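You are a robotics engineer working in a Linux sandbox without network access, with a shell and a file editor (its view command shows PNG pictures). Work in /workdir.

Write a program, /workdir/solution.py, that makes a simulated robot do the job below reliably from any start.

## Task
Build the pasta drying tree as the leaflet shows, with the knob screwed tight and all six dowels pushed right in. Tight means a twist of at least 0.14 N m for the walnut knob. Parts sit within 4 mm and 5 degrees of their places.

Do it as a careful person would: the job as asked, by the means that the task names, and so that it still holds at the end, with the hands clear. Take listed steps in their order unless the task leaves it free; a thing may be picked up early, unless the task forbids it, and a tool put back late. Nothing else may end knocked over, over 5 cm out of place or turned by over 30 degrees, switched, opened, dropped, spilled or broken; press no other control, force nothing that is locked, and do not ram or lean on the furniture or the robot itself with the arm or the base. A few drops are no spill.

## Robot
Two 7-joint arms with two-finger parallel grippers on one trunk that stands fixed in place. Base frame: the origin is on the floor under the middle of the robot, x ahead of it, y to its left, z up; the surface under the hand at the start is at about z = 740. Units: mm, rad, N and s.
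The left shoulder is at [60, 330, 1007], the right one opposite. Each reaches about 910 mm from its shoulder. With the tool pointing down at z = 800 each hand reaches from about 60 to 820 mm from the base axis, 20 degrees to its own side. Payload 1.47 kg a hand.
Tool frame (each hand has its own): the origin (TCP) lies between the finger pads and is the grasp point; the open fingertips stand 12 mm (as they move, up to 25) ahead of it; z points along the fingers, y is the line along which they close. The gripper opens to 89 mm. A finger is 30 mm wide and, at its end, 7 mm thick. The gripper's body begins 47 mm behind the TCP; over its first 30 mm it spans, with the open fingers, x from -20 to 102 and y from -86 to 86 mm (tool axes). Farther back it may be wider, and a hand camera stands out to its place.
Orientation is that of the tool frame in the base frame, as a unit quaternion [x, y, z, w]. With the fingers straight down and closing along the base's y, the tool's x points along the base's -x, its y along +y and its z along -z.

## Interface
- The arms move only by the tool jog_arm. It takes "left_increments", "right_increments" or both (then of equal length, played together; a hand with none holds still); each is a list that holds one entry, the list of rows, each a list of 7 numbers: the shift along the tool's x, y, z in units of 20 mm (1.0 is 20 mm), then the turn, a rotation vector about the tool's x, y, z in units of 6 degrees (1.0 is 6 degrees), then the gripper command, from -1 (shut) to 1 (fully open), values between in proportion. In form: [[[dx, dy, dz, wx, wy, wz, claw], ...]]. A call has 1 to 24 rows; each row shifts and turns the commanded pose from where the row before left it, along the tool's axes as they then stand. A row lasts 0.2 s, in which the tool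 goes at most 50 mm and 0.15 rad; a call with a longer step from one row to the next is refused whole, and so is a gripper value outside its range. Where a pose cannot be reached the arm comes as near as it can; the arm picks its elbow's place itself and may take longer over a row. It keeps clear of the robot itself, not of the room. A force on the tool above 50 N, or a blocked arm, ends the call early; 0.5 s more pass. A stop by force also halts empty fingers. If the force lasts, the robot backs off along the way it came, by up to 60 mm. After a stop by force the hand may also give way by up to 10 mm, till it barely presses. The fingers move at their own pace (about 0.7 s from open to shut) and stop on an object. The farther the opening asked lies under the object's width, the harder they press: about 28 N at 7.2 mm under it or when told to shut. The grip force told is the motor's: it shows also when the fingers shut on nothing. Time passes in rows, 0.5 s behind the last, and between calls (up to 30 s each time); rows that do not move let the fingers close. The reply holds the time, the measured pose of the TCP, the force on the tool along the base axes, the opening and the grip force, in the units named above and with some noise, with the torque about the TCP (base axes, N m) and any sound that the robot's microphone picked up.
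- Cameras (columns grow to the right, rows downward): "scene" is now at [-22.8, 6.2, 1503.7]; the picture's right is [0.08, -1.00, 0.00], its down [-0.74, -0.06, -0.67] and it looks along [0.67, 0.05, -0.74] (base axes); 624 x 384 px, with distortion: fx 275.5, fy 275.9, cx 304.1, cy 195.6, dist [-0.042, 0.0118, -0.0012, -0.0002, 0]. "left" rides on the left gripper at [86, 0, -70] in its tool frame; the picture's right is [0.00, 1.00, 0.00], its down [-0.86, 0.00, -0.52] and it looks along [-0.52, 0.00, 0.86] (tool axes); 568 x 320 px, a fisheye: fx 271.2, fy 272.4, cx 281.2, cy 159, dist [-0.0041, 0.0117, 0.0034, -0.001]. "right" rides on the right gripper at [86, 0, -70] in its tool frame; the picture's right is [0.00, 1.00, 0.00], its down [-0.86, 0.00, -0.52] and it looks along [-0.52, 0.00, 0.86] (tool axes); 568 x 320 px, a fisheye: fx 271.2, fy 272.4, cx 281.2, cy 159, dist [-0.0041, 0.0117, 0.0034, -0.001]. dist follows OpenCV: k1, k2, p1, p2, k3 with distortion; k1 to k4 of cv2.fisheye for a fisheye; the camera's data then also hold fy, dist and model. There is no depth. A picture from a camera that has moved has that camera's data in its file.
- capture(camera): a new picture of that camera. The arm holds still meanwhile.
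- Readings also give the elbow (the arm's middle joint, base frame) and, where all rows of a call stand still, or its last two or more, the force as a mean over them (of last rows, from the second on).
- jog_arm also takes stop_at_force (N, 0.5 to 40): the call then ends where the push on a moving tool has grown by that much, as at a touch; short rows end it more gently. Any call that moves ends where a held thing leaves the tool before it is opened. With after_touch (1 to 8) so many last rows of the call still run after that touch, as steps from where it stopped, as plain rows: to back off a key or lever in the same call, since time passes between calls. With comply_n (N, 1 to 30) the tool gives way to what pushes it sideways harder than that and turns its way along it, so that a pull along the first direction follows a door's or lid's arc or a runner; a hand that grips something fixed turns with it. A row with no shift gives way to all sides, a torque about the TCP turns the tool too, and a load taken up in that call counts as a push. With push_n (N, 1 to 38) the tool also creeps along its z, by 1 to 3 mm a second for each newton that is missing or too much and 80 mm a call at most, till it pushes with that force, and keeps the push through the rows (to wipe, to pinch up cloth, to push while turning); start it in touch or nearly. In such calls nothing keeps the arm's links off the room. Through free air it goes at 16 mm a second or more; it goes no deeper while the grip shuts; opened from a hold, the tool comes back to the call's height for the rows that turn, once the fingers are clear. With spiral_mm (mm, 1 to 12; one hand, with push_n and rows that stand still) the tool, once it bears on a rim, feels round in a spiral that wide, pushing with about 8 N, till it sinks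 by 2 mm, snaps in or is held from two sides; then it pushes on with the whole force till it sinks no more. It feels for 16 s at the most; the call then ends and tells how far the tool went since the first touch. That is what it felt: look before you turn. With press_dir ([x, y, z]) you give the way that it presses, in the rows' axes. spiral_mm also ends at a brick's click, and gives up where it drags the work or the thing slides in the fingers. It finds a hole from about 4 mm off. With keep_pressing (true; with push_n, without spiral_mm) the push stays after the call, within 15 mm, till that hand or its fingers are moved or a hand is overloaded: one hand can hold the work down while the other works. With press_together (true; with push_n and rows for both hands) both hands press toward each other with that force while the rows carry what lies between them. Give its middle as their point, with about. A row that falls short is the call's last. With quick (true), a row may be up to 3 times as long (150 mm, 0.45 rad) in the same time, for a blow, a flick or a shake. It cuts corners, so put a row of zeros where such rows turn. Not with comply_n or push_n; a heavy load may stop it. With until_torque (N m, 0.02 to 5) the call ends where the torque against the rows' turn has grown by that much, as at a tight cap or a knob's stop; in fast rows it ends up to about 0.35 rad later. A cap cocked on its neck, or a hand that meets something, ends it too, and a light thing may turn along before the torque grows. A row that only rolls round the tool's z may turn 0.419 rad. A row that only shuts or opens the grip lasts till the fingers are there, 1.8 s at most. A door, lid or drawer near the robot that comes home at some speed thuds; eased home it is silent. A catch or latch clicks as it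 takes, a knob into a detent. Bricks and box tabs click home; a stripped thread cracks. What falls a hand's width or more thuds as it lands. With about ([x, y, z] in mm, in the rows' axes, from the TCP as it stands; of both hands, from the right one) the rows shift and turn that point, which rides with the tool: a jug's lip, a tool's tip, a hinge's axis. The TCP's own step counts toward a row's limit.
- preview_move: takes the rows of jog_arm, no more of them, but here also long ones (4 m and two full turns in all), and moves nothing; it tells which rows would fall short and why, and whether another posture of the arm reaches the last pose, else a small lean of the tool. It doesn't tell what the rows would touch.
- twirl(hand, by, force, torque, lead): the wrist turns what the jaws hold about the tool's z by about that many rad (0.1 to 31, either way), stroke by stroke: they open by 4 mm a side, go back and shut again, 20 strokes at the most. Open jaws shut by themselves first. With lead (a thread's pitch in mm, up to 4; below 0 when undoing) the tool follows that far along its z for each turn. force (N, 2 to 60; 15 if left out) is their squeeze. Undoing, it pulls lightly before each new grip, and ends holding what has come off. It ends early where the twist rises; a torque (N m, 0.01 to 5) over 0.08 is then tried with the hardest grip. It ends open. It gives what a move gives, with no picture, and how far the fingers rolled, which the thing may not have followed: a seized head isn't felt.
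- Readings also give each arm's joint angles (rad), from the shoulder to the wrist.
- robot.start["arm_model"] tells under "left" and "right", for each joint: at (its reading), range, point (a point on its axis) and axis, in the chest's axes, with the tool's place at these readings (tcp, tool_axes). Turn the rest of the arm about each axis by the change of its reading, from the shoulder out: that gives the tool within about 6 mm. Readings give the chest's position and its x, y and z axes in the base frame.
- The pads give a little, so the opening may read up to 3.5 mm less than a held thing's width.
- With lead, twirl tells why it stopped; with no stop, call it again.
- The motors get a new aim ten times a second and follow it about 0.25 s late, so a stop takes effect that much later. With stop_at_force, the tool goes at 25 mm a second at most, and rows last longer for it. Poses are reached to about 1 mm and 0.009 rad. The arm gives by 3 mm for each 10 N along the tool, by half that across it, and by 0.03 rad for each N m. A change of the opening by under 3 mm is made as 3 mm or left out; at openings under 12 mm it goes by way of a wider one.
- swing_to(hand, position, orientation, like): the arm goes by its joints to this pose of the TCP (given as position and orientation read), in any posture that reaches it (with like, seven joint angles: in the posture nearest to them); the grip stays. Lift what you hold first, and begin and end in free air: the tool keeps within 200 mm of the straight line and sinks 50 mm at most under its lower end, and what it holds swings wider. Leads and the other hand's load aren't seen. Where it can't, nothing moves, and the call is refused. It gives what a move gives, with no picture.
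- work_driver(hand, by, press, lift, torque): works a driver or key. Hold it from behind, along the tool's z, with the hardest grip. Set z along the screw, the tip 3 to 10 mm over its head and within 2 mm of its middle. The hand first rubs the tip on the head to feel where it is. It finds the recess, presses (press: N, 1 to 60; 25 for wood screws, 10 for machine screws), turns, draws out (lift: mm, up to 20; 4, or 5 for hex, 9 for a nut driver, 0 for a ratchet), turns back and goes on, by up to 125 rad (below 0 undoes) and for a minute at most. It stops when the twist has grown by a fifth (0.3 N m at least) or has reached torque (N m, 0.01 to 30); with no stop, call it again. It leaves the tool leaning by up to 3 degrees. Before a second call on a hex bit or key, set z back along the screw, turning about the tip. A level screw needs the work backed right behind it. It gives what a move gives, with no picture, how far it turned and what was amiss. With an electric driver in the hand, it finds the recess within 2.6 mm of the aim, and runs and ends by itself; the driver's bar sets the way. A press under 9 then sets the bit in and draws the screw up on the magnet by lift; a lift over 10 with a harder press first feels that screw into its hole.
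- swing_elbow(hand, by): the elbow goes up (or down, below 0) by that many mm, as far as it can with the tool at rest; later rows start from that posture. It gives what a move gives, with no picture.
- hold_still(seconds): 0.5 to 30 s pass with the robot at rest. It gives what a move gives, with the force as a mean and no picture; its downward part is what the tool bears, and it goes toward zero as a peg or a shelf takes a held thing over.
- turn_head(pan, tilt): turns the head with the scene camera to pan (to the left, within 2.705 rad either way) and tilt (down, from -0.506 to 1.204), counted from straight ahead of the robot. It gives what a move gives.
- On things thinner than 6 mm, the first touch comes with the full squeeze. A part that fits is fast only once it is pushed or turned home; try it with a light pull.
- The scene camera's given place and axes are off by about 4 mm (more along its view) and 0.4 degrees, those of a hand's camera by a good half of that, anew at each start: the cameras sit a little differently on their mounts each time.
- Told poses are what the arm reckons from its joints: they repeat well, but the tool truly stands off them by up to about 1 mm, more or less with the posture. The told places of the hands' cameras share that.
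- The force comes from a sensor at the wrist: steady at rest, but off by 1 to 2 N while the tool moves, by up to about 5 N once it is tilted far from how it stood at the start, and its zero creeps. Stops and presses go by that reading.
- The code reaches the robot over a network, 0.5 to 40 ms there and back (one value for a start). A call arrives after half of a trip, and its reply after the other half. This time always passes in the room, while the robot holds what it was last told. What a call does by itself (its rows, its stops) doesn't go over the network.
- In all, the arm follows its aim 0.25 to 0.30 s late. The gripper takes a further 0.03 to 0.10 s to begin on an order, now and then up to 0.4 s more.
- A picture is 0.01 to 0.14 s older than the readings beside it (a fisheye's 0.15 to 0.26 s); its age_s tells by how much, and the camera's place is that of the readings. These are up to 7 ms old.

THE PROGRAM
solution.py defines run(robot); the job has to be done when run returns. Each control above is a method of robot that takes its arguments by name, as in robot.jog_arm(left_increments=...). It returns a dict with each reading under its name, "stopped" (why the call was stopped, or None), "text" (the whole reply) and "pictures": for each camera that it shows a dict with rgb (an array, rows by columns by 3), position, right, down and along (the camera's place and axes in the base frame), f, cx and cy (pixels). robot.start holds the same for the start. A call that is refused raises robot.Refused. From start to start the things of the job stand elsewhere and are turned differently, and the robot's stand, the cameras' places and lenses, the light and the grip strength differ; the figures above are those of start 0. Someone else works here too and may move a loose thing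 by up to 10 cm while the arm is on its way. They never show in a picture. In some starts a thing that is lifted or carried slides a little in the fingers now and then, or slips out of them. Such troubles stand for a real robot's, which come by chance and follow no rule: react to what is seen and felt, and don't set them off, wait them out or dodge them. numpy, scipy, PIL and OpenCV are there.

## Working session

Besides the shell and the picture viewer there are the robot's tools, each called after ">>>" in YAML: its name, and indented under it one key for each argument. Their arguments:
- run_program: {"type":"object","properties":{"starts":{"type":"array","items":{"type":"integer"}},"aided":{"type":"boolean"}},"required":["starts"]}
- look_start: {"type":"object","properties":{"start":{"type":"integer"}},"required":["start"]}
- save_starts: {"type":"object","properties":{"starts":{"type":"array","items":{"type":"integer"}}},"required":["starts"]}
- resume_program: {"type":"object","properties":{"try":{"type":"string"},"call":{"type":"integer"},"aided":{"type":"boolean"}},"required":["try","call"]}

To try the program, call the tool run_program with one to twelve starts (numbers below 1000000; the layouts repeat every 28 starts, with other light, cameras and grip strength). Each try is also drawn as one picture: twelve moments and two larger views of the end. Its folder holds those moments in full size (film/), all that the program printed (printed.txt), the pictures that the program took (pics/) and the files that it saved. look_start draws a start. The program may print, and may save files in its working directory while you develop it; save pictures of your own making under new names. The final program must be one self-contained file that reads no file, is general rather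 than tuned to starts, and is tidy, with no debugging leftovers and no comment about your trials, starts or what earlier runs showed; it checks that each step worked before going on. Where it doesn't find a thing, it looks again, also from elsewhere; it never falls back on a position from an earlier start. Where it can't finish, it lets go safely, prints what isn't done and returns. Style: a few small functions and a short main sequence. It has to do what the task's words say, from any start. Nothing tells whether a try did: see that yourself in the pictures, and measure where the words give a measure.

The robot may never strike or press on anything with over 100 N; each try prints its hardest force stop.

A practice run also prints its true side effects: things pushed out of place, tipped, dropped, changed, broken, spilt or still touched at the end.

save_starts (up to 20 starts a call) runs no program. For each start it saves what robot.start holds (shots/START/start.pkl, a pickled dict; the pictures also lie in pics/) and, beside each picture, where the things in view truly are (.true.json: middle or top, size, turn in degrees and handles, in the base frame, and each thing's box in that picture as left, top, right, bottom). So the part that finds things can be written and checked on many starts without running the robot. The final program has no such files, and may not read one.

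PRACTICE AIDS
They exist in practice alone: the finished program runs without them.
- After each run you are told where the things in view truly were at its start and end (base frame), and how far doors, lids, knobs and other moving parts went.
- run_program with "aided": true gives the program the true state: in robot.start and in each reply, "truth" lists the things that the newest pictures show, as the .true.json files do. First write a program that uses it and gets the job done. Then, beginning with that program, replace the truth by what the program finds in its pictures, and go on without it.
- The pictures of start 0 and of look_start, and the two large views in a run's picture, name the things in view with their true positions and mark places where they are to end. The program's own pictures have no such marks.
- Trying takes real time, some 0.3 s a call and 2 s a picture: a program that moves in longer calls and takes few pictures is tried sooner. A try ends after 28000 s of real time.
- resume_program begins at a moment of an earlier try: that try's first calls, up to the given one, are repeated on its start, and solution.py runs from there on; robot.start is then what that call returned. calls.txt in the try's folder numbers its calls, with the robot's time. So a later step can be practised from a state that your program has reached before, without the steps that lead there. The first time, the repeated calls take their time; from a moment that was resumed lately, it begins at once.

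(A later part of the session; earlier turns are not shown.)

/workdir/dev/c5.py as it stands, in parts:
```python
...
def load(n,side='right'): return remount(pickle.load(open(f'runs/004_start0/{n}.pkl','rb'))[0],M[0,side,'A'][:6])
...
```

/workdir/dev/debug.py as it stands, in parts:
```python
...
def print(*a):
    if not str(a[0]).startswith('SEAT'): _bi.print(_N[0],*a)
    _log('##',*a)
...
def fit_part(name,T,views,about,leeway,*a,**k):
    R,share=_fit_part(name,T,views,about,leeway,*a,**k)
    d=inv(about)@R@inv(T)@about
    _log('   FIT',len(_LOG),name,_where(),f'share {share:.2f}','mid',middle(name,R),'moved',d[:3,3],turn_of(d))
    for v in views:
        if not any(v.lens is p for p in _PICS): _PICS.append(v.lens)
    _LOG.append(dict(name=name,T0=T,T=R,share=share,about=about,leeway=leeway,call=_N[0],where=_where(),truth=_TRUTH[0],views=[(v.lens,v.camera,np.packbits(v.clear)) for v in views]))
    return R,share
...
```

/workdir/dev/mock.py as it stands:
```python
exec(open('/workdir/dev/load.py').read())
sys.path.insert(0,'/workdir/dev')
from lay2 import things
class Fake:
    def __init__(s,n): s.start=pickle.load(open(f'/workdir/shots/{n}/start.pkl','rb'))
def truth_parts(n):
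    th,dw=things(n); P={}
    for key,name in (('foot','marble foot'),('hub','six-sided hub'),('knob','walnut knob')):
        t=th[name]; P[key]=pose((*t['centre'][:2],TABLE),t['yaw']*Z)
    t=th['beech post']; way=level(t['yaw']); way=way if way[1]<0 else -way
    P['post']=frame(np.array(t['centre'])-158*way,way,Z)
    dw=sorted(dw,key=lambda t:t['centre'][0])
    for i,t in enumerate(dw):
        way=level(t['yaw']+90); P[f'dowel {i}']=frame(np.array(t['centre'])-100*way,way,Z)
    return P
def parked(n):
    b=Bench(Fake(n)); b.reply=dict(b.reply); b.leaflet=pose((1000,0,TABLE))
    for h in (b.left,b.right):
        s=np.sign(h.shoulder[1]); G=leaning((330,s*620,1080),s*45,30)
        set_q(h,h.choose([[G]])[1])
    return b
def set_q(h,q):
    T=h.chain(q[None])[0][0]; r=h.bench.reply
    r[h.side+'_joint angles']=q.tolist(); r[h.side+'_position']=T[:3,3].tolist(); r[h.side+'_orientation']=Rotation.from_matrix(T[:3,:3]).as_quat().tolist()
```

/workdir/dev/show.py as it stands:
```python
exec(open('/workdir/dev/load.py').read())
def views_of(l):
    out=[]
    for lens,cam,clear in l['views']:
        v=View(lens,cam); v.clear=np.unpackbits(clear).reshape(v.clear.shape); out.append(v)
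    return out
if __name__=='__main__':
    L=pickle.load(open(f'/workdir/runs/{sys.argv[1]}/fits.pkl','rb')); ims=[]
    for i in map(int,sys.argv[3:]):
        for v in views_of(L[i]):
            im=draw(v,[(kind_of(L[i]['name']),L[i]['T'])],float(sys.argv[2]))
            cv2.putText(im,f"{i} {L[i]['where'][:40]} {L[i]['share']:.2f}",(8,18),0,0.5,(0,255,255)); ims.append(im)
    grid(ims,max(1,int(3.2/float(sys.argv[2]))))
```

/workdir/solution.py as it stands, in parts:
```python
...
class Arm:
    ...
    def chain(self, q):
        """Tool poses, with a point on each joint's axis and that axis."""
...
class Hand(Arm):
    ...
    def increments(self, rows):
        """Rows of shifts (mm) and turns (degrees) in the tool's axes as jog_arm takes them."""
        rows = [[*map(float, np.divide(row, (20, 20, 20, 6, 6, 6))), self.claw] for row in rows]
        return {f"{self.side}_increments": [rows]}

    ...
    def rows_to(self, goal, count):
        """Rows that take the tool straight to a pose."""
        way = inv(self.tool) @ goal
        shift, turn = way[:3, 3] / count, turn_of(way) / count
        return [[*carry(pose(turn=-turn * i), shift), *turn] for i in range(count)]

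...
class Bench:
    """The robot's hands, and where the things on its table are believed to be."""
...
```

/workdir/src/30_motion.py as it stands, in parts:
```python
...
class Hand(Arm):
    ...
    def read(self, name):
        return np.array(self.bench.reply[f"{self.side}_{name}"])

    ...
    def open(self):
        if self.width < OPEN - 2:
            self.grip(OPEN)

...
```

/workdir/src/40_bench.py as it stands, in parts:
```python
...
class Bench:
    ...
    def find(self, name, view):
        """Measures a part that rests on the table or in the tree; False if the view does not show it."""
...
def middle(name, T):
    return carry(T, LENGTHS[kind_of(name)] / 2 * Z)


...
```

```bash
cd /workdir; cat > dev/t20.py <<'E'
# offline: first-guess fits of find(), with other priors; share and error against the truth
exec(open('/workdir/dev/show.py').read().split("if __name__")[0])
import collections
KEY={'foot':'foot','disc':'foot','post':'post','hub':'hub','knob':'knob','dowel':'dowel'}
def cases(pref):
    for r in sorted(glob.glob(f'/workdir/runs/{pref}*/fits.pkl')):
        L=pickle.load(open(r,'rb')); by=collections.defaultdict(list)
        for i,l in enumerate(L):
            if l['where'].startswith('find') and l['truth']: by[(l['call'],l['name'])].append((i,l))
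        for (call,name),ls in by.items():
            ts=[np.array(t['centre']) for t in ls[0][1]['truth'] if KEY[name] in t['name'] and 'rest' not in t['name']]
            if not ts: continue
            err=lambda T:min(np.linalg.norm((middle(name,T)-t)[:2]) for t in ts)
            i,l=min(ls,key=lambda x:err(x[1]['T0'])+(1e-3*x[0])+50*(x[1]['T0'][2,2]<0.9 and name=='knob'))
            if err(l['T0'])<12: yield r.split('/')[-2],i,l,err
if __name__=='__main__':
    res=collections.defaultdict(list)
    for run,i,l,err in cases('027'):
        if l['name']=='dowel' and i%3: continue
        vs=views_of(l); key=(l['name'],l['where'].split('<')[1])
        if key==('hub','hold_hub') and i%4: continue
        row=[]
        for rise,ch in ((0.3,None),(1,None),(2,None),(1,'any')):
            lw=list(l['leeway']); lw[2]=max(lw[2],rise)
            T,s=fit_part(l['name'],l['T0'],vs,l['about'],lw,ch); row.append((s,err(T)))
        res[key].append(row)
        if min(r[0] for r in row[:2])<0.6: print(run,i,key,np.round(row,2).tolist())
    for k,v in sorted(res.items()):
        v=np.array(v); print(k,len(v),'share p0/p10',[np.percentile(v[:,j,0],[0,10]).round(2).tolist() for j in range(4)],'err mean/max',[(v[:,j,1].mean().round(2).item(),v[:,j,1].max().round(1).item()) for j in range(4)])
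E
time python dev/t20.py
```

```text
027_start140 80 ('disc', 'slide_tree') [[0.39, 2.27], [0.95, 2.09], [0.96, 2.04], [0.95, 2.08]]
027_start141 26 ('post', 'hold_over') [[0.58, 2.16], [0.59, 2.17], [0.6, 2.14], [0.85, 2.09]]
027_start153 89 ('disc', 'slide_tree') [[0.06, 3.12], [0.98, 3.55], [1.0, 3.64], [0.98, 3.54]]
027_start153 91 ('disc', 'slide_tree') [[0.04, 3.41], [0.98, 3.81], [1.0, 3.89], [0.98, 3.81]]
027_start153 93 ('disc', 'slide_tree') [[0.04, 3.4], [0.99, 3.81], [1.0, 3.9], [0.99, 3.79]]
027_start153 95 ('disc', 'slide_tree') [[0.04, 3.44], [0.99, 3.85], [0.99, 3.93], [0.99, 3.84]]
027_start153 97 ('disc', 'slide_tree') [[0.04, 3.12], [0.98, 3.62], [1.0, 3.71], [0.99, 3.61]]
027_start153 99 ('disc', 'slide_tree') [[0.04, 3.23], [0.99, 3.68], [1.0, 3.78], [0.99, 3.67]]
027_start154 885 ('dowel', 'pick_up') [[0.07, 0.81], [0.07, 0.81], [0.07, 0.81], [0.07, 0.79]]
027_start154 1161 ('dowel', 'pick_up') [[0.13, 1.16], [0.13, 1.16], [0.13, 1.16], [0.13, 1.19]]
027_start154 1278 ('dowel', 'pick_up') [[0.09, 1.93], [0.09, 1.93], [0.09, 1.93], [0.1, 1.93]]
027_start154 1281 ('dowel', 'pick_up') [[0.07, 1.27], [0.07, 1.27], [0.07, 1.27], [0.07, 1.27]]
027_start154 1284 ('dowel', 'pick_up') [[0.1, 1.62], [0.1, 1.62], [0.1, 1.62], [0.1, 1.63]]
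027_start160 7 ('foot', 'hold_over') [[0.7, 2.49], [0.49, 2.51], [0.42, 2.54], [0.58, 2.52]]
027_start161 21 ('post', 'hold_over') [[0.29, 1.51], [0.29, 1.47], [0.26, 1.38], [0.73, 1.46]]
027_start161 72 ('post', 'hold_over') [[0.35, 1.54], [0.35, 1.47], [0.38, 1.47], [0.68, 1.75]]
027_start161 123 ('post', 'hold_over') [[0.42, 1.37], [0.42, 1.41], [0.42, 1.46], [0.76, 1.36]]
027_start161 174 ('post', 'hold_over') [[0.45, 1.58], [0.45, 1.6], [0.48, 1.75], [0.67, 1.59]]
027_start161 225 ('post', 'hold_over') [[0.39, 1.72], [0.39, 1.71], [0.39, 1.69], [0.78, 1.72]]
027_start161 276 ('post', 'hold_over') [[0.46, 1.36], [0.51, 1.34], [0.51, 1.3], [0.76, 1.44]]
('disc', 'slide_tree') 28 share p0/p10 [[0.04, 0.04], [0.87, 0.9], [0.87, 0.9], [0.87, 0.9]] err mean/max [(1.51, 3.4), (1.57, 3.9), (1.58, 3.9), (1.56, 3.8)]
('dowel', 'pick_up') 55 share p0/p10 [[0.07, 0.65], [0.07, 0.65], [0.07, 0.65], [0.05, 0.15]] err mean/max [(1.19, 3.8), (1.19, 3.8), (1.19, 3.8), (1.41, 6.0)]
('foot', 'hold_over') 21 share p0/p10 [[0.7, 0.9], [0.49, 0.92], [0.42, 0.92], [0.58, 0.93]] err mean/max [(1.43, 3.1), (1.28, 2.7), (1.22, 2.7), (1.29, 2.7)]
('hub', 'hold_hub') 50 share p0/p10 [[0.73, 0.79], [0.76, 0.79], [0.77, 0.8], [0.82, 0.86]] err mean/max [(0.66, 1.7), (0.67, 1.8), (0.67, 1.8), (0.68, 1.8)]
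('hub', 'hold_over') 11 share p0/p10 [[0.92, 0.96], [0.98, 0.98], [0.98, 0.98], [0.9, 0.92]] err mean/max [(0.61, 1.3), (0.59, 1.1), (0.59, 1.1), (0.64, 1.1)]
('hub', 'pick_up') 35 share p0/p10 [[0.9, 0.92], [0.9, 0.95], [0.5, 0.95], [0.22, 0.85]] err mean/max [(0.91, 2.3), (0.91, 2.3), (0.91, 2.3), (1.02, 3.6)]
('knob', 'pick_up') 34 share p0/p10 [[0.67, 0.87], [0.87, 0.91], [0.89, 0.92], [0.79, 0.87]] err mean/max [(0.77, 1.9), (0.83, 1.8), (0.87, 1.8), (0.81, 1.8)]
('post', 'hold_over') 17 share p0/p10 [[0.29, 0.37], [0.29, 0.37], [0.26, 0.38], [0.67, 0.69]] err mean/max [(1.23, 2.2), (1.24, 2.2), (1.28, 2.1), (1.25, 2.1)]
('post', 'pick_up') 29 share p0/p10 [[0.91, 0.98], [0.91, 0.97], [0.91, 0.98], [0.46, 0.94]] err mean/max [(1.94, 3.9), (2.14, 3.9), (2.34, 4.0), (1.9, 6.9)]
real	0m34.512s
user	0m33.629s
sys	0m0.778s
```

```bash
cd /workdir; cat > dev/t21.py <<'E'
exec(open('/workdir/dev/mock.py').read())
run=sys.argv[1]; b=parked(int(run.split('start')[1])%28)
for n,k,qs,q1,dt,stop in pickle.load(open(f'runs/{run}/swings.pkl','rb')):
    q0=qs[k['hand']=='right']; like=np.array(k['like'])
    off=np.abs(like-q1).max()
    if len(sys.argv)>2 and int(sys.argv[2])<=n<=int(sys.argv[3]) or off>0.15:
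        print(n,k['hand'],'dt %.1f'%dt,'dq %.2f'%np.abs(like-q0).max(),'off %.2f'%off,'from',q0,'like',like,'got',np.array(q1),'STOP' if stop else '',np.round(k['position']))
E
python dev/t21.py 028_start163 126 135; awk '$1>=126 && $1<=135' runs/028_start163/log.txt | grep swing_to | cut -c1-150
```

```text
127 right dt 1.3 dq 0.08 off 0.00 from [-0.21  0.49 -0.03  1.75  0.02  0.91 -0.26] like [-0.21  0.56 -0.04  1.77  0.02  0.82 -0.26] got [-0.21  0.56 -0.04  1.77  0.02  0.82 -0.26]  [ 620. -470.  803.]
129 left dt 1.9 dq 0.64 off 0.03 from [-0.63 -0.69 -0.16  2.5  -0.14  0.81  0.07] like [-0.12 -0.35 -0.13  2.44  0.06  0.16 -0.09] got [-0.14 -0.35 -0.1   2.44  0.09  0.17 -0.11]  [ 569.  460. 1099.]
130 left dt 1.7 dq 0.65 off 0.14 from [-0.14 -0.35 -0.1   2.44  0.09  0.17 -0.11] like [ 0.39 -0.   -0.09  2.37  0.27 -0.48 -0.25] got [ 0.25 -0.01  0.05  2.37  0.26 -0.48 -0.24]  [ 646.  197. 1099.]
131 left dt 3.6 dq 0.65 off 2.09 from [ 0.25 -0.01  0.05  2.37  0.26 -0.48 -0.24] like [ 0.9   0.34 -0.05  2.31  0.47 -1.12 -0.41] got [-1.19 -1.21  1.54  2.4  -0.05 -0.88  1.04]  [ 538.  -44. 1078.]
132 left dt 2.4 dq 0.70 off 0.03 from [-1.19 -1.21  1.54  2.4  -0.05 -0.88  1.04] like [-0.49 -0.51  1.08  2.22  0.31 -0.96  0.55] got [-0.47 -0.49  1.07  2.22  0.32 -0.97  0.52]  [ 419.  -14. 1422.]
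133 left dt 2.3 dq 0.67 off 0.01 from [-0.47 -0.49  1.07  2.22  0.32 -0.97  0.52] like [ 0.2   0.18  0.63  2.05  0.68 -1.05  0.06] got [ 0.2   0.18  0.62  2.05  0.67 -1.05  0.07]  [ 592.   36. 1261.]
134 left dt 1.4 dq 0.70 off 0.33 from [ 0.2   0.18  0.62  2.05  0.67 -1.05  0.07] like [ 0.89  0.88  0.17  1.87  1.04 -1.13 -0.44] got [ 0.61  0.55  0.34  1.92  0.87 -1.12 -0.18] STOP [555. -61. 862.]
127 t205/1.5 swing_to r swing<travel<hover<set_knob<screw_knob  [ 620.  -469.8  803.5] F [ 0.1 -0.4 -0.4] M [0.06, 0.01, 0.0] w 33.3  
129 t208/2.8 swing_to l swing<travel<slide_tree<set_knob<screw_knob  [ 568.9  459.5 1098.8] F [ 1.  -0.1 -0.3] M [0.02, 0.04, 0.02] w 88.7  
130 t210/2.4 swing_to l swing<travel<slide_tree<set_knob<screw_knob  [ 646.3  196.3 1099.4] F [ 1.  -0.3 -0.5] M [0.0, 0.0, 0.01] w 88.7  
131 t213/5.2 swing_to l swing<travel<slide_tree<set_knob<screw_knob  [ 538.2  -44.  1078. ] F [ 1.1 -0.5 -0.5] M [-0.03, -0.07, -0.01] w 88.7  
132 t216/3.2 swing_to l swing<travel<slide_tree<set_knob<screw_knob  [ 418.6  -13.6 1422.3] F [ 1.5 -0.6 -0.8] M [-0.1, -0.21, -0.03] w 88.7  
133 t218/2.7 swing_to l swing<travel<slide_tree<set_knob<screw_knob  [ 591.9   36.2 1261.8] F [ 1.3  0.1 -0.7] M [-0.01, -0.15, -0.04] w 88.7  
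134 t219/2.0 swing_to l swing<travel<slide_tree<set_knob<screw_knob  [ 609.8  -29.8 1063.8] F [1.2 0.7 2.5] M [-0.15, -0.1, 0.02] w 88.7 STOP stopped 
```

```bash
cd /workdir; python - <<'E'
import glob,re,collections
H=collections.Counter()
for d in sorted(glob.glob('runs/02[3-7]_*')):
    try: L=[l.split() for l in open(d+'/calls.txt') if re.match(r'\d+ [\d.]+ s',l)]
    except: continue
    log={l.split()[0]:l for l in open(d+'/log.txt') if ' swing_to ' in l}
    for a,b in zip(L,L[1:]):
        if b[3]=='swing_to' and a[3]=='swing_to':
            dt=float(b[1])-float(a[1]); H[round(dt*4)/4]+=1
            if dt>2.7: print(d[5:],round(dt,1),log.get(a[0],'').split('[')[1][:22],log.get(b[0],'')[:110].strip())
print(sorted(H.items()))
E
grep -c REFUSED runs/027*/log.txt | tr '\n' ' '
```

```text
025_start17 3.2  803.1 -156.8  905.4]  77 t158/3.8 swing_to r travel<hold_over<push_on  [ 725.4 -175.   912.6] F [-0.4  0.9 -1.8] M [0.0, -0.07, -0.1
027_start163 3.0  646.7  196.2 1099.1]  127 t209/4.5 swing_to l swing<travel<slide_tree<set_knob<screw_knob  [ 538.7  -44.2 1077.3] F [ 1.4 -0.4 -0.4]
[(1.0, 69), (1.25, 487), (1.5, 1289), (1.75, 52), (2.0, 170), (2.25, 182), (2.5, 12), (3.0, 1), (3.25, 1)]
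runs/027_start140/log.txt:0 runs/027_start141/log.txt:0 runs/027_start147/log.txt:0 runs/027_start150/log.txt:0 runs/027_start153/log.txt:0 runs/027_start154/log.txt:0 runs/027_start157/log.txt:0 runs/027_start160/log.txt:0 runs/027_start161/log.txt:1 runs/027_start162/log.txt:0 runs/027_start163/log.txt:0 runs/027_start167/log.txt:0 
```

```bash
cd /workdir; cat src/*.py > solution.py; python - >> solution.py <<'E'
import pickle
st=pickle.load(open("shots/23/start.pkl",'rb'))
print("_ST="+repr({k:st[k] for k in('arm_model','chest position')}))
print('''
def run(robot):
    np.set_printoptions(precision=2,suppress=True,linewidth=200)
    robot.start={**_ST,**robot.start}
    b=Bench(robot); h=b.left
    q0=h.read("joint angles"); goal=np.array([0.9,0.34,-0.05,2.31,0.47,-1.12,-0.41])
    def sw(q):
        T=h.chain(q[None])[0][0]
        try:
            r=b.call("swing_to",hand="left",position=T[:3,3].tolist(),like=q.tolist(),orientation=Rotation.from_matrix(T[:3,:3]).as_quat().tolist())
            print(q,h.read("joint angles"),h.chain(q[None])[1][0][5],r["text"].split("\\n")[-1][:150])
        except robot.Refused as e: print(q,"REFUSED",e)
        return np.abs(q-h.read("joint angles")).max()<0.3
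    T=h.chain(goal[None])[0][0]
    print(robot.preview_move(**h.increments(h.rows_to(T,12)))["text"][-600:])
    for f in (0.2,0.4,0.6,0.8,1.0):
        if not sw(q0+f*(goal-q0)): break
''')
E
```

```text
(no output)
```

>>> resume_program:
  try: "028_start163"
  call: 130

```text
start 163: the program ran to its end; ended at 216 s after 6 calls; force stops 0; side effects: tree knob is still touched; picture: runs/029_start163/film.png
truly, at the start (base frame, mm): marble foot middle [638.0, -68.0, 772.0], turned 80.0 degrees; beech post middle [615.0, -399.0, 753.0], turned 96.0 degrees; six-sided hub middle [799.0, -289.0, 758.0], turned 104.0 degrees; birch dowel middle [561.0, 250.0, 757.0], turned -8.0 degrees; birch dowel middle [601.0, 244.0, 757.0], turned -8.0 degrees; birch dowel middle [641.0, 239.0, 757.0], turned -8.0 degrees; birch dowel middle [681.0, 233.0, 757.0], turned 172.0 degrees; birch dowel middle [720.0, 227.0, 757.0], turned -8.0 degrees; birch dowel middle [759.0, 222.0, 757.0], turned -8.0 degrees; walnut knob middle [808.0, -100.0, 758.0], turned 39.0 degrees; dowel rest middle [661.0, 236.0, 748.0], turned -98.0 degrees
truly, at the end (base frame, mm): marble foot middle [638.0, -68.0, 772.0], turned 80.0 degrees; beech post middle [638.0, -68.0, 922.0], turned -39.0 degrees; six-sided hub middle [638.0, -68.0, 1052.0], turned 143.0 degrees; birch dowel middle [561.0, 250.0, 757.0], turned -8.0 degrees; birch dowel middle [601.0, 244.0, 757.0], turned -8.0 degrees; birch dowel middle [641.0, 239.0, 757.0], turned -8.0 degrees; birch dowel middle [681.0, 233.0, 757.0], turned 172.0 degrees; birch dowel middle [720.0, 227.0, 757.0], turned -8.0 degrees; birch dowel middle [759.0, 222.0, 757.0], turned -8.0 degrees; walnut knob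 middle [620.0, -469.0, 788.0], turned 99.0 degrees; dowel rest middle [661.0, 236.0, 748.0], turned -98.0 degrees
every row is in reach
[ 0.4   0.06  0.02  2.36  0.31 -0.61 -0.28] [ 0.33  0.06  0.09  2.36  0.31 -0.61 -0.29] [ 384.79  188.25 1088.6 ] head pan, tilt: [0.0, 0.85]
[ 0.52  0.13 -0.    2.35  0.35 -0.74 -0.31] [ 0.39  0.13  0.13  2.35  0.37 -0.73 -0.34] [ 373.94  149.66 1067.42] head pan, tilt: [0.0, 0.85]
[ 0.65  0.2  -0.02  2.34  0.39 -0.86 -0.35] [ 0.63  0.2   0.01  2.33  0.4  -0.86 -0.36] [ 357.33  112.43 1045.61] head pan, tilt: [0.0, 0.85]
[ 0.77  0.27 -0.03  2.32  0.43 -0.99 -0.38] [ 0.77  0.27 -0.03  2.33  0.43 -0.99 -0.38] [ 335.23   77.55 1023.26] head pan, tilt: [0.0, 0.85]
[ 0.9   0.34 -0.05  2.31  0.47 -1.12 -0.41] [ 0.84  0.34  0.01  2.31  0.47 -1.12 -0.43] [ 308.1    45.96 1000.48] head pan, tilt: [0.0, 0.85]
```

```bash
cd /workdir; for x in "167 391" "140 468" "154 177" "154 412" "154 107" "141 56" "167 61"; do set -- $x; echo "== $1"; awk -v a=$(($2-5)) -v b=$2 '$1>=a && $1<=b' runs/027_start$1/log.txt | grep -v "FIT\|truth" | cut -c1-170 | sed 's/M \[[^]]*\]//'; awk -v a=$2 '$1>a' runs/027_start$1/log.txt | grep -m1 "truth scene" | cut -c1-420; done
```

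```text
== 167
386 t744/5.1 jog_arm l go<pick_up<take<fit_dowel {'stop_at_force': 7} [661.2 358.6 773.2] F [ 0.3  0.5 -0.4]  w 29.7  
388 t746/4.1 jog_arm l grip<pick_up<take<fit_dowel  [661.2 358.6 773.2] F [ 0.3  0.6 -0.3]  w 9.7  
389 t748/5.5 jog_arm l go<pick_up<take<fit_dowel  [661.2 358.3 843.3] F [ 0.5  0.8 -0.7]  w 9.7  
390 t749/5.0 swing_to l swing<travel<start_dowel<fit_dowel  [616.1 157.  969.2] F [ 0.4  0.6 -0.5]  w 9.7  
391 t751/4.3 swing_to l swing<travel<start_dowel<fit_dowel  [ 492.    20.3 1088.2] F [ 0.1 -0.1  0.5]  w 0.0 STOP stopped (left hand): the held thin
391 ## Setback: the dowel has slipped out of the fingers
404    truth scene foot [576, -182, 772] -180/0; post [576, -182, 922] -61/0; hub [576, -182, 1052] -4/0; dowel [690, -189, 1061] -66/96; dowel [639, -87, 1061] -6/96; dowel [221, 87, 51] -168/90; dowel [709, 342, 757] -163/90; dowel [746, 354, 757] 17/90; dowel [784, 365, 757] 17/90; knob [576, -182, 1088] 1/0
== 140
463 t826/4.7 jog_arm l grip<pick_up<take<fit_dowel  [678.  293.9 773.4] F [-0.1  0.6 -0.2]  w 9.5  
464 t828/5.7 jog_arm l go<pick_up<take<fit_dowel  [678.1 293.8 843.5] F [-0.3  0.5 -0.4]  w 9.5  
465 t830/4.9 swing_to l swing<travel<start_dowel<fit_dowel  [650.5 233.9 899.1] F [ 0.1  0.5 -0.1]  w 9.5  
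466 t831/4.7 swing_to l swing<travel<start_dowel<fit_dowel  [620.4 171.8 975.1] F [ 0.1  0.6 -0.7]  w 9.5  
467 t833/4.1 swing_to l swing<travel<start_dowel<fit_dowel  [ 585.8  122.8 1071.5] F [ 0.1  0.2 -0.7]  w 9.5  
468 t834/4.0 swing_to l swing<travel<start_dowel<fit_dowel  [ 554.2  104.4 1153.6] F [-0.2  0.4  1.2]  w 0.0 STOP stopped (left hand): the held thing 
468 ## Setback: the dowel has slipped out of the fingers
481    truth scene foot [585, -182, 772] 60/0; post [585, -182, 922] -180/0; hub [585, -182, 1052] -123/0; dowel [638, -283, 1061] -124/96; dowel [698, -187, 1062] -63/96; dowel [646, -87, 1062] -4/96; dowel [524, 46, 745] 73/90; dowel [720, 322, 757] -5/90; dowel [760, 318, 757] -5/90; knob [585, -182, 1088] 61/0
== 154
172 t435/3.1 jog_arm l grip<pick_up<take<fit_dowel  [578.1 329.5 849.4] F [-0.9  0.9 -1.1]  w 30.4  
173 t437/2.6 jog_arm l go<pick_up<take<fit_dowel  [579.9 301.2 804.8] F [-0.9  0.8 -1. ]  w 30.4  
174 t439/4.2 jog_arm l go<pick_up<take<fit_dowel {'stop_at_force': 7} [580.8 280.8 773. ] F [-0.8  0.7 -1.2]  w 30.4  
176 t441/3.5 jog_arm l grip<pick_up<take<fit_dowel  [580.8 280.8 773. ] F [-0.7  0.7 -1.1]  w 9.9  
177 t443/5.2 jog_arm l go<pick_up<take<fit_dowel  [580.  280.8 841.3] F [-0.8  0.9 -1.1]  w 0.0 STOP stopped in row 6 (left hand): the held thing le
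177 ## Setback: the dowel has slipped out of the fingers
191    truth scene foot [532, -181, 772] -122/0; post [532, -181, 922] 57/0; hub [532, -181, 1052] -120/0; dowel [581, 254, 757] -178/90; dowel [621, 253, 757] 2/90; dowel [661, 255, 757] 2/90; dowel [702, 256, 757] -178/90; dowel [741, 258, 757] 2/90; dowel [781, 260, 757] 2/90; knob [532, -181, 1088] -61/0
== 154
407 t750/3.6 jog_arm l go<pick_up<take<fit_dowel  [767.6 306.7 808.4] F [-0.6  0.9 -0.1]  w 29.4  
408 t753/5.7 jog_arm l go<pick_up<take<fit_dowel {'stop_at_force': 7} [773.2 286.8 778.5] F [-0.7  1.  -0.1]  w 29.4  
410 t754/3.5 jog_arm l grip<pick_up<take<fit_dowel  [773.1 286.8 778.5] F [-0.7  1.   0. ]  w 9.9  
411 t756/5.1 jog_arm l go<pick_up<take<fit_dowel  [773.2 286.8 848.5] F [-0.6  1.1 -0.3]  w 9.9  
412 t758/5.6 swing_to l swing<travel<start_dowel<fit_dowel  [665.2  93.5 993.1] F [0.1 1.1 1.7]  w 0.0 STOP stopped (left hand): the held thing left
412 ## Setback: the dowel has slipped out of the fingers
425    truth scene foot [532, -182, 772] 117/0; post [532, -182, 922] -64/0; hub [532, -182, 1052] 113/0; dowel [580, 253, 757] -178/90; dowel [645, -194, 1061] -68/96; dowel [599, -90, 1062] -5/97; dowel [701, 255, 757] -178/90; dowel [741, 257, 757] 2/90; dowel [624, 167, 755] 175/96; knob [532, -182, 1088] 178/0
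== 154
102 t175/4.1 jog_arm l grip<open<slide_tree<set_knob<screw_knob  [ 532.5 -183.   833.9] F [-0.7 -1.  -0.3]  w 88.3  
103 t177/2.5 jog_arm l go<slide_tree<set_knob<screw_knob  [ 454.6 -142.9  861.1] F [-0.5 -0.8 -0.7]  w 88.3  
105 t179/3.5 swing_to l swing<travel<park<set_knob<screw_knob  [644.2  93.3 970.7] F [-0.2 -1.3 -0.1]  w 88.3  
106 t181/2.5 swing_to l swing<travel<park<set_knob<screw_knob  [ 596.3  417.9 1049.7] F [-0.4 -1.6  0.6]  w 88.3  
107 t183/2.7 swing_to l swing<travel<park<set_knob<screw_knob  [ 330.8  619.5 1080.6] F [ 0.3 -1.3  1. ]  w 88.3 STOP stopped (right hand): the held t
107 ## Setback: the knob has slipped out of the fingers
118    truth scene foot [532, -181, 772] -122/0; post [532, -181, 922] 58/0; hub [532, -181, 1052] -122/0; dowel [581, 251, 757] 2/90; dowel [621, 253, 757] 2/90; dowel [661, 255, 757] 2/90; dowel [702, 256, 757] -178/90; dowel [741, 258, 757] 2/90; dowel [781, 260, 757] 2/90; knob [559, -470, 758] -101/0
== 141
51 t88/1.4 jog_arm r grip<pick_up<take<push_on  [ 503.  -145.6  848.3] F [ 0.  -0.1 -0.8]  w 88.8  
52 t90/1.6 jog_arm r go<pick_up<take<push_on  [ 522.7 -128.4  800.9] F [-0.3 -0.1 -0.7]  w 88.8  
53 t92/2.4 jog_arm r go<pick_up<take<push_on {'stop_at_force': 7} [ 537.  -115.3  767.1] F [ 0.  -0.2 -0.7]  w 88.8  
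55 t94/2.4 jog_arm r grip<pick_up<take<push_on  [ 537.  -115.5  767.4] F [ 0.1 -0.3 -0.7]  w 80.0  
56 t96/3.1 jog_arm r go<pick_up<take<push_on  [ 537.1 -115.6  837.9] F [-0.2 -0.5 -1.1]  w 0.0 STOP stopped in row 8 (right hand): the held thing lef
56 ## Setback: the hub has slipped out of the fingers
67    truth scene foot [738, -100, 772] -106/0; post [738, -101, 922] 14/0; hub [544, -118, 758] 73/0; dowel [569, 215, 757] 18/90; dowel [607, 227, 757] 18/90; dowel [645, 239, 757] 18/90; dowel [684, 252, 757] -162/90; dowel [721, 264, 757] 18/90; dowel [759, 276, 757] 18/90; knob [687, -361, 758] -29/0
== 167
56 t86/1.3 jog_arm r go<pick_up<take<push_on  [ 795.7 -185.6  801.9] F [0.3 0.1 0.4]  w 88.9  
57 t88/2.8 jog_arm r go<pick_up<take<push_on {'stop_at_force': 7} [ 812.5 -196.   767.5] F [ 0.3 -0.2  0.2]  w 88.9  
58 t89/1.1 jog_arm r go<pick_up<take<push_on {'stop_at_force': 7} [ 812.5 -195.9  767.4] F [ 0.2 -0.1 -0.1]  w 88.9  
60 t91/2.5 jog_arm r grip<pick_up<take<push_on  [ 812.5 -196.   767.4] F [0.2 0.1 0.2]  w 80.1  
61 t93/3.4 jog_arm r go<pick_up<take<push_on  [ 811.9 -195.4  837.8] F [ 0.4 -0.1 -0.1]  w 41.6 STOP stopped in row 8 (right hand): the held thing le
61 ## Setback: the hub has slipped out of the fingers
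73    truth scene foot [658, 36, 772] -50/0; post [658, 36, 922] 70/0; hub [818, -205, 758] 116/0; dowel [594, 306, 757] 17/90; dowel [632, 318, 757] 17/90; dowel [670, 330, 757] 17/90; dowel [710, 342, 757] -163/90; dowel [747, 354, 757] 17/90; dowel [785, 366, 757] 17/90; knob [694, -339, 758] 163/0
```

View /workdir/runs/027_start154/film.png

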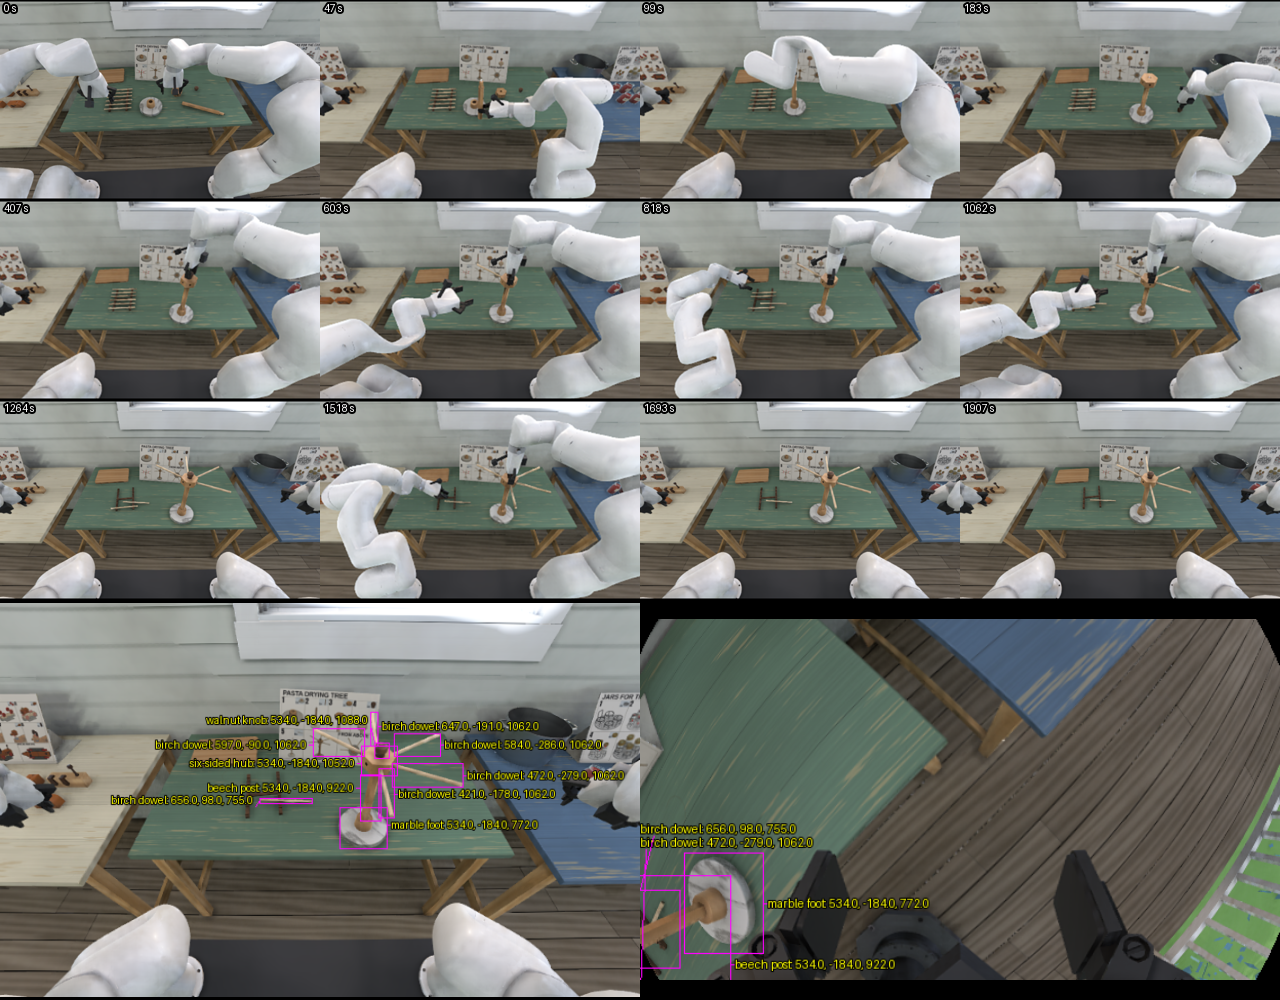

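```bash
cd /workdir; for s in 141 147 157 160 150 162 163 140; do echo "$s felt $(grep 'SEAT felt' runs/027_start$s/log.txt | awk '{print $5}' | tr '\n' ' ') seen $(grep 'SEAT seen' runs/027_start$s/log.txt | awk '{print $5}' | tr '\n' ' ')"; done; C=200 dev/lt 027_start147 98 106; echo; awk '$1>=796' runs/027_start140/log.txt | grep -v "swing_to\|jog_arm . go_both\|hold_still" | sed -e 's/dowel \[[0-9]*, [-0-9]*, 757\] [^;]*; //g' | cut -c1-260 | tail -32
```

```text
141 felt 25.0 25.1 24.6 25.4 25.6 25.8  seen 26.2 26.0 26.4 26.2 26.0 26.6 
147 felt 24.0 24.2 24.2 23.9 25.0 24.8  seen 26.3 22.5 26.5 26.6 26.9 26.6 
157 felt 24.2 25.5 23.8 23.7 24.3 24.3  seen 26.7 26.4 26.3 23.6 26.1 8.6 
160 felt 24.1 23.1 23.8 23.7 23.7 23.4  seen 27.6 25.7 26.6 25.9 26.2 26.3 
150 felt 23.7 24.0 24.1 23.2 24.5 24.0  seen 26.6 26.3 26.5 26.5 28.0 26.3 
162 felt 25.3 25.2 25.3 25.2 25.4 24.4  seen 27.2 27.3 27.3 26.8 26.1 26.4 
163 felt 24.8 24.0 23.6 24.6 24.6 21.6 21.6 23.5  seen 25.9 26.6 26.1 11.3 26.2 8.4 24.8 26.3 
140 felt 26.3 24.7 25.9 26.7 22.3 26.2  seen 26.4 9.0 25.0 14.0 7.3 25.0 
99    truth right foot [502, -177, 772] 178/0; post [502, -177, 922] 58/0; hub [502, -177, 1052] -121/0; knob [451, -211, 1133] 90/0
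99    FIT 77 knob check_load<hold_over<set_knob<screw_knob share 0.33 mid [ 450.7 -211.1 1133.1] moved [-0.3 -0.1  0.6] [-0.   0.5  0. ]
99    FIT 78 knob check_load<hold_over<set_knob<screw_knob share 0.89 mid [ 450.6 -211.2 1132.8] moved [-0.3 -0.   0.3] [-0. -0. -0.]
99    FIT 79 hub find<hold_over<set_knob<screw_knob share 0.99 mid [ 501.4 -177.  1051.8] moved [-0.9  0.5  0.1] [0. 0. 2.]
100 t188/3.1 jog_arm r go<hold_over<set_knob<screw_knob  [ 502.  -176.6 1133.5] F [-0.2 -0.4 -0.6] M [0.05, -0.03, 0.0] w 33.2  
101    truth right foot [502, -177, 772] 178/0; post [502, -177, 922] 58/0; hub [502, -177, 1052] -121/0; knob [502, -176, 1118] 92/1
101    FIT 80 knob check_load<hold_over<set_knob<screw_knob share 0.00 mid [ 501.7 -177.  1118. ] moved [-0.  0.  0.] [0. 0. 0.]
101    FIT 81 knob check_load<hold_over<set_knob<screw_knob share 0.89 mid [ 501.7 -177.  1118. ] moved [ 0. -0.  0.] [ 0.  0. -0.]
102 t190/2.5 jog_arm r go<hold_over<set_knob<screw_knob  [ 501.2 -176.5 1117.9] F [-0.2 -0.3 -0.5] M [0.04, -0.02, 0.01] w 33.2  
103 t192/5.4 jog_arm r press<set_knob<screw_knob {'push_n': 7, 'press_dir': [0.01, -0.0, 1.0]} [ 502.5 -176.3 1112.6] F [-0.8 -0.5  7.4] M [0.03, 0.05, 0.01] w 33.2  
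103 ## SEAT knob [0.7 0.4 9.3]
104 t209/36.9 jog_arm r press<set_knob<screw_knob {'push_n': 7, 'press_dir': [0.01, -0.0, 1.0], 'spiral_mm': 3} [ 502.8 -173.4 1112.4] F [-0.4 -1.5  6.5] M [-0.22, -0.08, 0.01] w 33.2  the right tool 
104 ## SEAT knob [0.9 3.  9.1]
105 t210/3.5 jog_arm r go<set_knob<screw_knob  [ 502.  -174.2 1138.5] F [ 0.2 -0.8 -3. ] M [-0.2, -0.33, -0.01] w 33.2  
105 ## Setback: the knob does not find the stud
106 t212/4.0 jog_arm l grip<let_go<free_hands  [ 330.2  619.7 1080.3] F [-0.3  0.   0. ] M [0.01, -0.03, -0.02] w 88.7  

800 t1295/4.8 jog_arm l go<push_home<fit_dowel {'stop_at_force': 3} [ 463.5   31.  1081.9] F [-0.6  0.3 -0.2] M [-0.15, -0.02, 0.09] w 0.0  
800 ## SEAT 0.0 0.0 [0. 0. 0.] [0. 0. 0.] 79.9
801 ## SEAT 3.8 -0.0 [-0.   0.  -0.1] [-1.6  2.5  0.1] 79.9
802 ## SEAT 5.6 4.4 [ 0.2 -0.1  1.4] [-1.5  1.1 -0.1] 79.9
803 ## SEAT 7.5 8.2 [ 0.3 -0.2  2.1] [-0.3  0.1  0.1] 79.9
804 ## SEAT 8.2 14.0 [ 0.5 -0.2  3.1] [-0.6 -0.5  0. ] 79.9
805 ## SEAT 9.0 19.8 [ 0.2 -0.5  4.1] [-0.6 -1.1  0.2] 79.9
806 ## SEAT 9.6 25.1 [ 0.8 -0.2  4.2] [-0.1 -1.2  0.3] 79.9
807 ## SEAT 10.4 32.4 [ 1.  -0.1  4.6] [ 0.  -1.2  0.6] 79.9
808 ## SEAT 10.7 38.4 [ 1.1 -0.1  5. ] [-0.4 -1.   0.6] 79.9
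808 ## SEAT 10.7 38.4 [ 1.1 -0.1  5. ] [-0.4 -1.   0.6] 79.9
809 ## SEAT 8.8 21.7 [1.7 0.5 3.2] [0.7 1.6 0.5] 79.9
810 ## SEAT 7.1 5.6 [1.4 0.5 2.1] [0.7 2.9 0.5] 79.9
811 ## SEAT 7.7 0.1 [0.1 0.  0.1] [0.  1.8 0.7] 79.9
813 t1308/3.8 jog_arm l go<push_home<fit_dowel  [ 451.3   49.9 1085.5] F [-0.4  0.3 -0.3] M [-0.15, -0.03, 0.06] w 0.0  
813 ## SEAT felt 26.2
814 t1310/4.1 jog_arm r grip<release_hub<fit_dowel  [ 592.2 -175.7 1075.9] F [ 0.2 -0.6  0.6] M [0.09, 0.05, 0.01] w 88.7  
815 t1312/1.8 jog_arm r go<release_hub<fit_dowel  [ 592.2 -176.5 1122. ] F [ 0.1 -0.4  0.4] M [0.06, 0.02, 0.01] w 88.7  
815 == STEP 10 clear_away cpu82 pic99
824 ## The drying tree is built.
```

```bash
cd /workdir; awk '$1>=725 && $1<=795' runs/027_start163/log.txt | grep -v "swing_to\|jog_arm . go_both\|hold_still\|FIT.*hub" | sed -e 's/dowel \[[0-9]*, [-0-9]*, 757\] [^;]*; //g' -e 's/foot.*hub \[/hub [/' | cut -c1-250 | tail -75
```

```text
725 ## SEAT 19.7 17.7 [ 0.1  0.1 -0.4] [-1.5  2.3  0.1] 79.9
726 ## SEAT 23.4 17.4 [-0.1 -0.  -0.1] [-1.4  2.4  0.4] 79.9
726 ## SEAT 23.4 17.4 [-0.1 -0.  -0.1] [-1.4  2.4  0.4] 79.9
727 ## SEAT 21.8 2.8 [1.  0.5 0. ] [-0.7  4.4  0.4] 79.9
728 ## SEAT 23.5 -3.3 [0.5 0.2 0.8] [-1.   2.7  0.6] 79.9
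730 t1220/4.6 jog_arm l grip<let_go<start_dowel<fit_dowel  [ 532.3  -57.9 1088.6] F [ 0.8 -0.9  0.5] M [0.13, 0.09, -0.04] w 32.0  stops so far: 1, the hardest at 65 N
731 t1222/6.0 jog_arm l go<let_go<start_dowel<fit_dowel  [ 510.7  -17.4 1169.5] F [ 0.8 -1.   0.5] M [0.14, 0.09, -0.04] w 32.0  stops so far: 1, the hardest at 65 N
732 t1224/4.6 jog_arm r grip<release_hub<fit_dowel  [ 603.3 -182.6 1076.7] F [ 0.1 -1.1  0.5] M [0.17, 0.03, 0.02] w 88.7  stops so far: 1, the hardest at 65 N
733 t1226/1.5 jog_arm r go<release_hub<fit_dowel  [ 603.3 -181.6 1126.7] F [ 0.4 -1.2  0.7] M [0.18, 0.06, 0.01] w 88.7  stops so far: 1, the hardest at 65 N
737    truth right hub [604, -181, 1052] 179/0; dowel [491, -180, 1062] 118/96; dowel [547, -279, 1062] 179/96; dowel [661, -279, 1062] -122/96; dowel [717, -181, 1062] 61/96; dowel [661, -83, 1062] 53/97; dowel [538, -68, 1065] 177/97; knob [604, -1
738 t1234/4.2 jog_arm r go<hold_hub<fit_dowel {'stop_at_force': 6} [ 603.6 -181.  1086.5] F [ 0.2 -0.9  0.1] M [0.15, 0.03, 0.02] w 88.7  stops so far: 1, the hardest at 65 N
739 t1236/1.3 jog_arm r go<hold_hub<fit_dowel {'stop_at_force': 6} [ 604.1 -181.4 1076.1] F [ 0.2 -1.2  0.6] M [0.18, 0.03, 0.01] w 88.7  stops so far: 1, the hardest at 65 N
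740 t1237/3.7 jog_arm r grip<hold_hub<fit_dowel  [ 604.  -181.3 1076. ] F [ 0.  -0.9  0.8] M [0.16, 0.03, 0.01] w 79.9  stops so far: 1, the hardest at 65 N
741 t1239/5.4 jog_arm l grip<open<see_dowel<push_home<fit_dowel  [ 510.6  -17.6 1169.4] F [ 1.  -1.3  0.6] M [0.18, 0.12, -0.05] w 88.7  stops so far: 1, the hardest at 65 N
744    truth left hub [604, -181, 1052] 179/0; dowel [491, -180, 1062] 118/96; dowel [547, -279, 1062] 179/96; dowel [661, -279, 1062] -121/96; dowel [717, -181, 1062] 61/96; dowel [661, -83, 1062] 52/97; dowel [538, -68, 1064] 180/96; knob [604, -18
744    FIT 1336 dowel see_dowel<push_home<fit_dowel share 0.18 mid [ 546.2  -82.3 1062.3] moved [0. 0. 1.] [-1.3  0.5 -0. ]
744    FIT 1337 dowel see_dowel<push_home<fit_dowel share 0.15 mid [ 542.2  -75.7 1061.7] moved [0.  0.  0.6] [-1.4  0.5 -0. ]
744    FIT 1338 dowel see_dowel<push_home<fit_dowel share 0.91 mid [ 537.5  -67.9 1059.9] moved [0.  0.1 1.6] [-1.4  0.2  0. ]
744 ## SEAT seen 8.4 [-1.4  4.2 -0. ] 0.91
745 t1243/6.1 jog_arm l grip<push_home<fit_dowel  [ 507.   -10.2 1166.3] F [ 0.9 -1.   0.6] M [0.16, 0.11, -0.04] w 0.0  stops so far: 1, the hardest at 65 N
750 t1251/4.8 jog_arm l go<push_home<fit_dowel {'stop_at_force': 3} [ 470.9   43.1 1068.1] F [ 1.4 -1.2  0.2] M [0.03, 0.02, -0.1] w 0.0  stops so far: 1, the hardest at 65 N
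751 t1252/3.1 jog_arm l go<push_home<fit_dowel {'stop_at_force': 3} [ 471.    44.4 1068. ] F [ 1.5 -1.1  0.3] M [0.05, 0.02, -0.13] w 0.0  stops so far: 1, the hardest at 65 N
751 ## SEAT 0.0 0.0 [0. 0. 0.] [0. 0. 0.] 79.9
752 ## SEAT 4.1 0.0 [-0.1 -0.  -0.3] [-1.4  2.1  0.1] 79.9
753 ## SEAT 4.9 4.2 [-0.  -0.  -0.2] [-1.4  1.2  0. ] 79.9
754 ## SEAT 6.6 8.1 [ 0.1  0.1 -0. ] [-0.3  0.3  0. ] 79.9
755 ## SEAT 7.9 13.4 [0.2 0.1 0.1] [ 0.2 -0.8  0.2] 79.9
756 ## SEAT 8.4 21.1 [0.1 0.  0.4] [-0.2 -1.2  0.2] 79.9
757 ## SEAT 11.1 21.6 [ 0.  -0.   0.3] [-0.6  0.6 -0.1] 79.9
758 ## SEAT 14.9 21.3 [-0.1 -0.1  0.6] [-1.4  1.6  0.1] 79.9
759 ## SEAT 17.1 23.3 [-0.2 -0.2  0.8] [-1.3  1.8  0.1] 79.9
760 ## SEAT 20.2 25.5 [ 0.  -0.1  1.1] [-1.5  1.6  0.1] 79.9
761 ## SEAT 21.8 29.4 [ 0.3 -0.1  3.4] [-0.9  0.4  0.2] 79.9
762 ## SEAT 22.5 35.6 [ 0.4 -0.1  4.7] [-0.8 -0.1  0.2] 79.9
763 ## SEAT 23.1 36.6 [ 0.5 -0.1  5.8] [-0.2  0.1  0.4] 79.9
763 ## SEAT 23.1 36.6 [ 0.5 -0.1  5.8] [-0.2  0.1  0.4] 79.9
764 ## SEAT 21.7 20.8 [0.7 0.2 3.4] [0.1 2.1 0.6] 79.9
765 ## SEAT 20.2 4.5 [0.5 0.1 2.1] [0.5 3.6 0.6] 79.9
766 ## SEAT 19.9 0.1 [-0.  -0.  -0.3] [0.4 1.5 0.4] 79.9
768 t1270/4.9 jog_arm l go<push_home<fit_dowel  [ 458.9   63.6 1069.5] F [ 1.4 -1.1  0.1] M [0.03, 0.01, -0.12] w 0.0  stops so far: 1, the hardest at 65 N
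768 ## SEAT felt 21.6
769 t1272/5.4 jog_arm l grip<open<see_dowel<push_home<fit_dowel  [ 458.8   63.4 1069.7] F [ 1.4 -1.4  0.2] M [0.04, 0.02, -0.1] w 88.7  stops so far: 1, the hardest at 65 N
775    truth left hub [604, -179, 1052] 180/0; dowel [490, -179, 1062] 119/96; dowel [547, -277, 1062] -179/97; dowel [660, -277, 1062] -121/96; dowel [717, -179, 1062] 61/96; dowel [660, -81, 1062] 51/96; dowel [544, -81, 1061] -178/96; knob [604, -
775    FIT 1340 dowel see_dowel<push_home<fit_dowel share 0.85 mid [ 545.2  -82.8 1062.4] moved [0.  0.1 1.1] [-2.2  0.4 -0. ]
775    FIT 1341 dowel see_dowel<push_home<fit_dowel share 0.41 mid [ 540.3  -74.8 1062.1] moved [0.  0.1 2.4] [-2.2  0.4 -0. ]
775    FIT 1342 dowel see_dowel<push_home<fit_dowel share 0.44 mid [ 536.1  -68.1 1060. ] moved [0.  0.1 2.2] [-2.2  0.2  0. ]
775 ## SEAT seen 24.8 [-2.2  1.4 -0. ] 0.85
776 t1280/5.8 jog_arm l grip<push_home<fit_dowel  [ 507.8  -13.2 1186.1] F [ 1.2 -1.   0.4] M [0.14, 0.13, -0.07] w 0.0  stops so far: 1, the hardest at 65 N
782 t1289/6.3 jog_arm l go<push_home<fit_dowel {'stop_at_force': 3} [ 477.    27.4 1077.1] F [ 1.2 -1.2  0. ] M [0.02, 0.01, -0.08] w 0.0  stops so far: 1, the hardest at 65 N
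782 ## SEAT 0.0 0.0 [0. 0. 0.] [0. 0. 0.] 79.9
783 ## SEAT 3.0 1.7 [0.7 0.4 0.3] [-0.7  0.8  0.1] 79.9
784 ## SEAT 4.2 7.3 [ 0.3 -0.   1.6] [-1.   0.  -0.2] 79.9
785 ## SEAT 4.9 13.6 [0.6 0.1 2.4] [-0.5 -0.3 -0.2] 79.9
786 ## SEAT 5.5 20.4 [ 0.2 -0.3  3.6] [ 0.  -0.8  0.1] 79.9
787 ## SEAT 5.8 26.6 [ 0.8 -0.1  4.8] [-0.3 -1.1  0.1] 79.9
788 ## SEAT 6.2 35.6 [ 0.5 -0.5  6.1] [-0.2 -1.6 -0.2] 79.9
789 ## SEAT 6.1 37.2 [ 0.8 -0.4  6.7] [-0.3 -1.2 -0.2] 79.9
789 ## SEAT 6.1 37.2 [ 0.8 -0.4  6.7] [-0.3 -1.2 -0.2] 79.9
790 ## SEAT 4.6 20.0 [1.4 0.3 4.2] [ 0.5  1.9 -0.1] 79.9
791 ## SEAT 3.6 2.2 [1.3 0.7 0.7] [0.5 2.4 0. ] 79.9
792 ## SEAT 4.0 -0.2 [0.1 0.  0.2] [0.3 0.2 0. ] 79.9
794 t1302/4.5 jog_arm l go<push_home<fit_dowel  [ 464.6   46.7 1079.3] F [ 1.6 -1.4  0.3] M [0.05, 0.04, -0.12] w 0.0  stops so far: 1, the hardest at 65 N
794 ## SEAT felt 21.6
794 ## Setback: the dowel does not go home
795 t1303/4.8 jog_arm l grip<let_go<free_hands  [ 464.7   46.8 1079.5] F [ 1.4 -1.2  0.3] M [0.06, 0.04, -0.11] w 22.1  stops so far: 1, the hardest at 65 N
```

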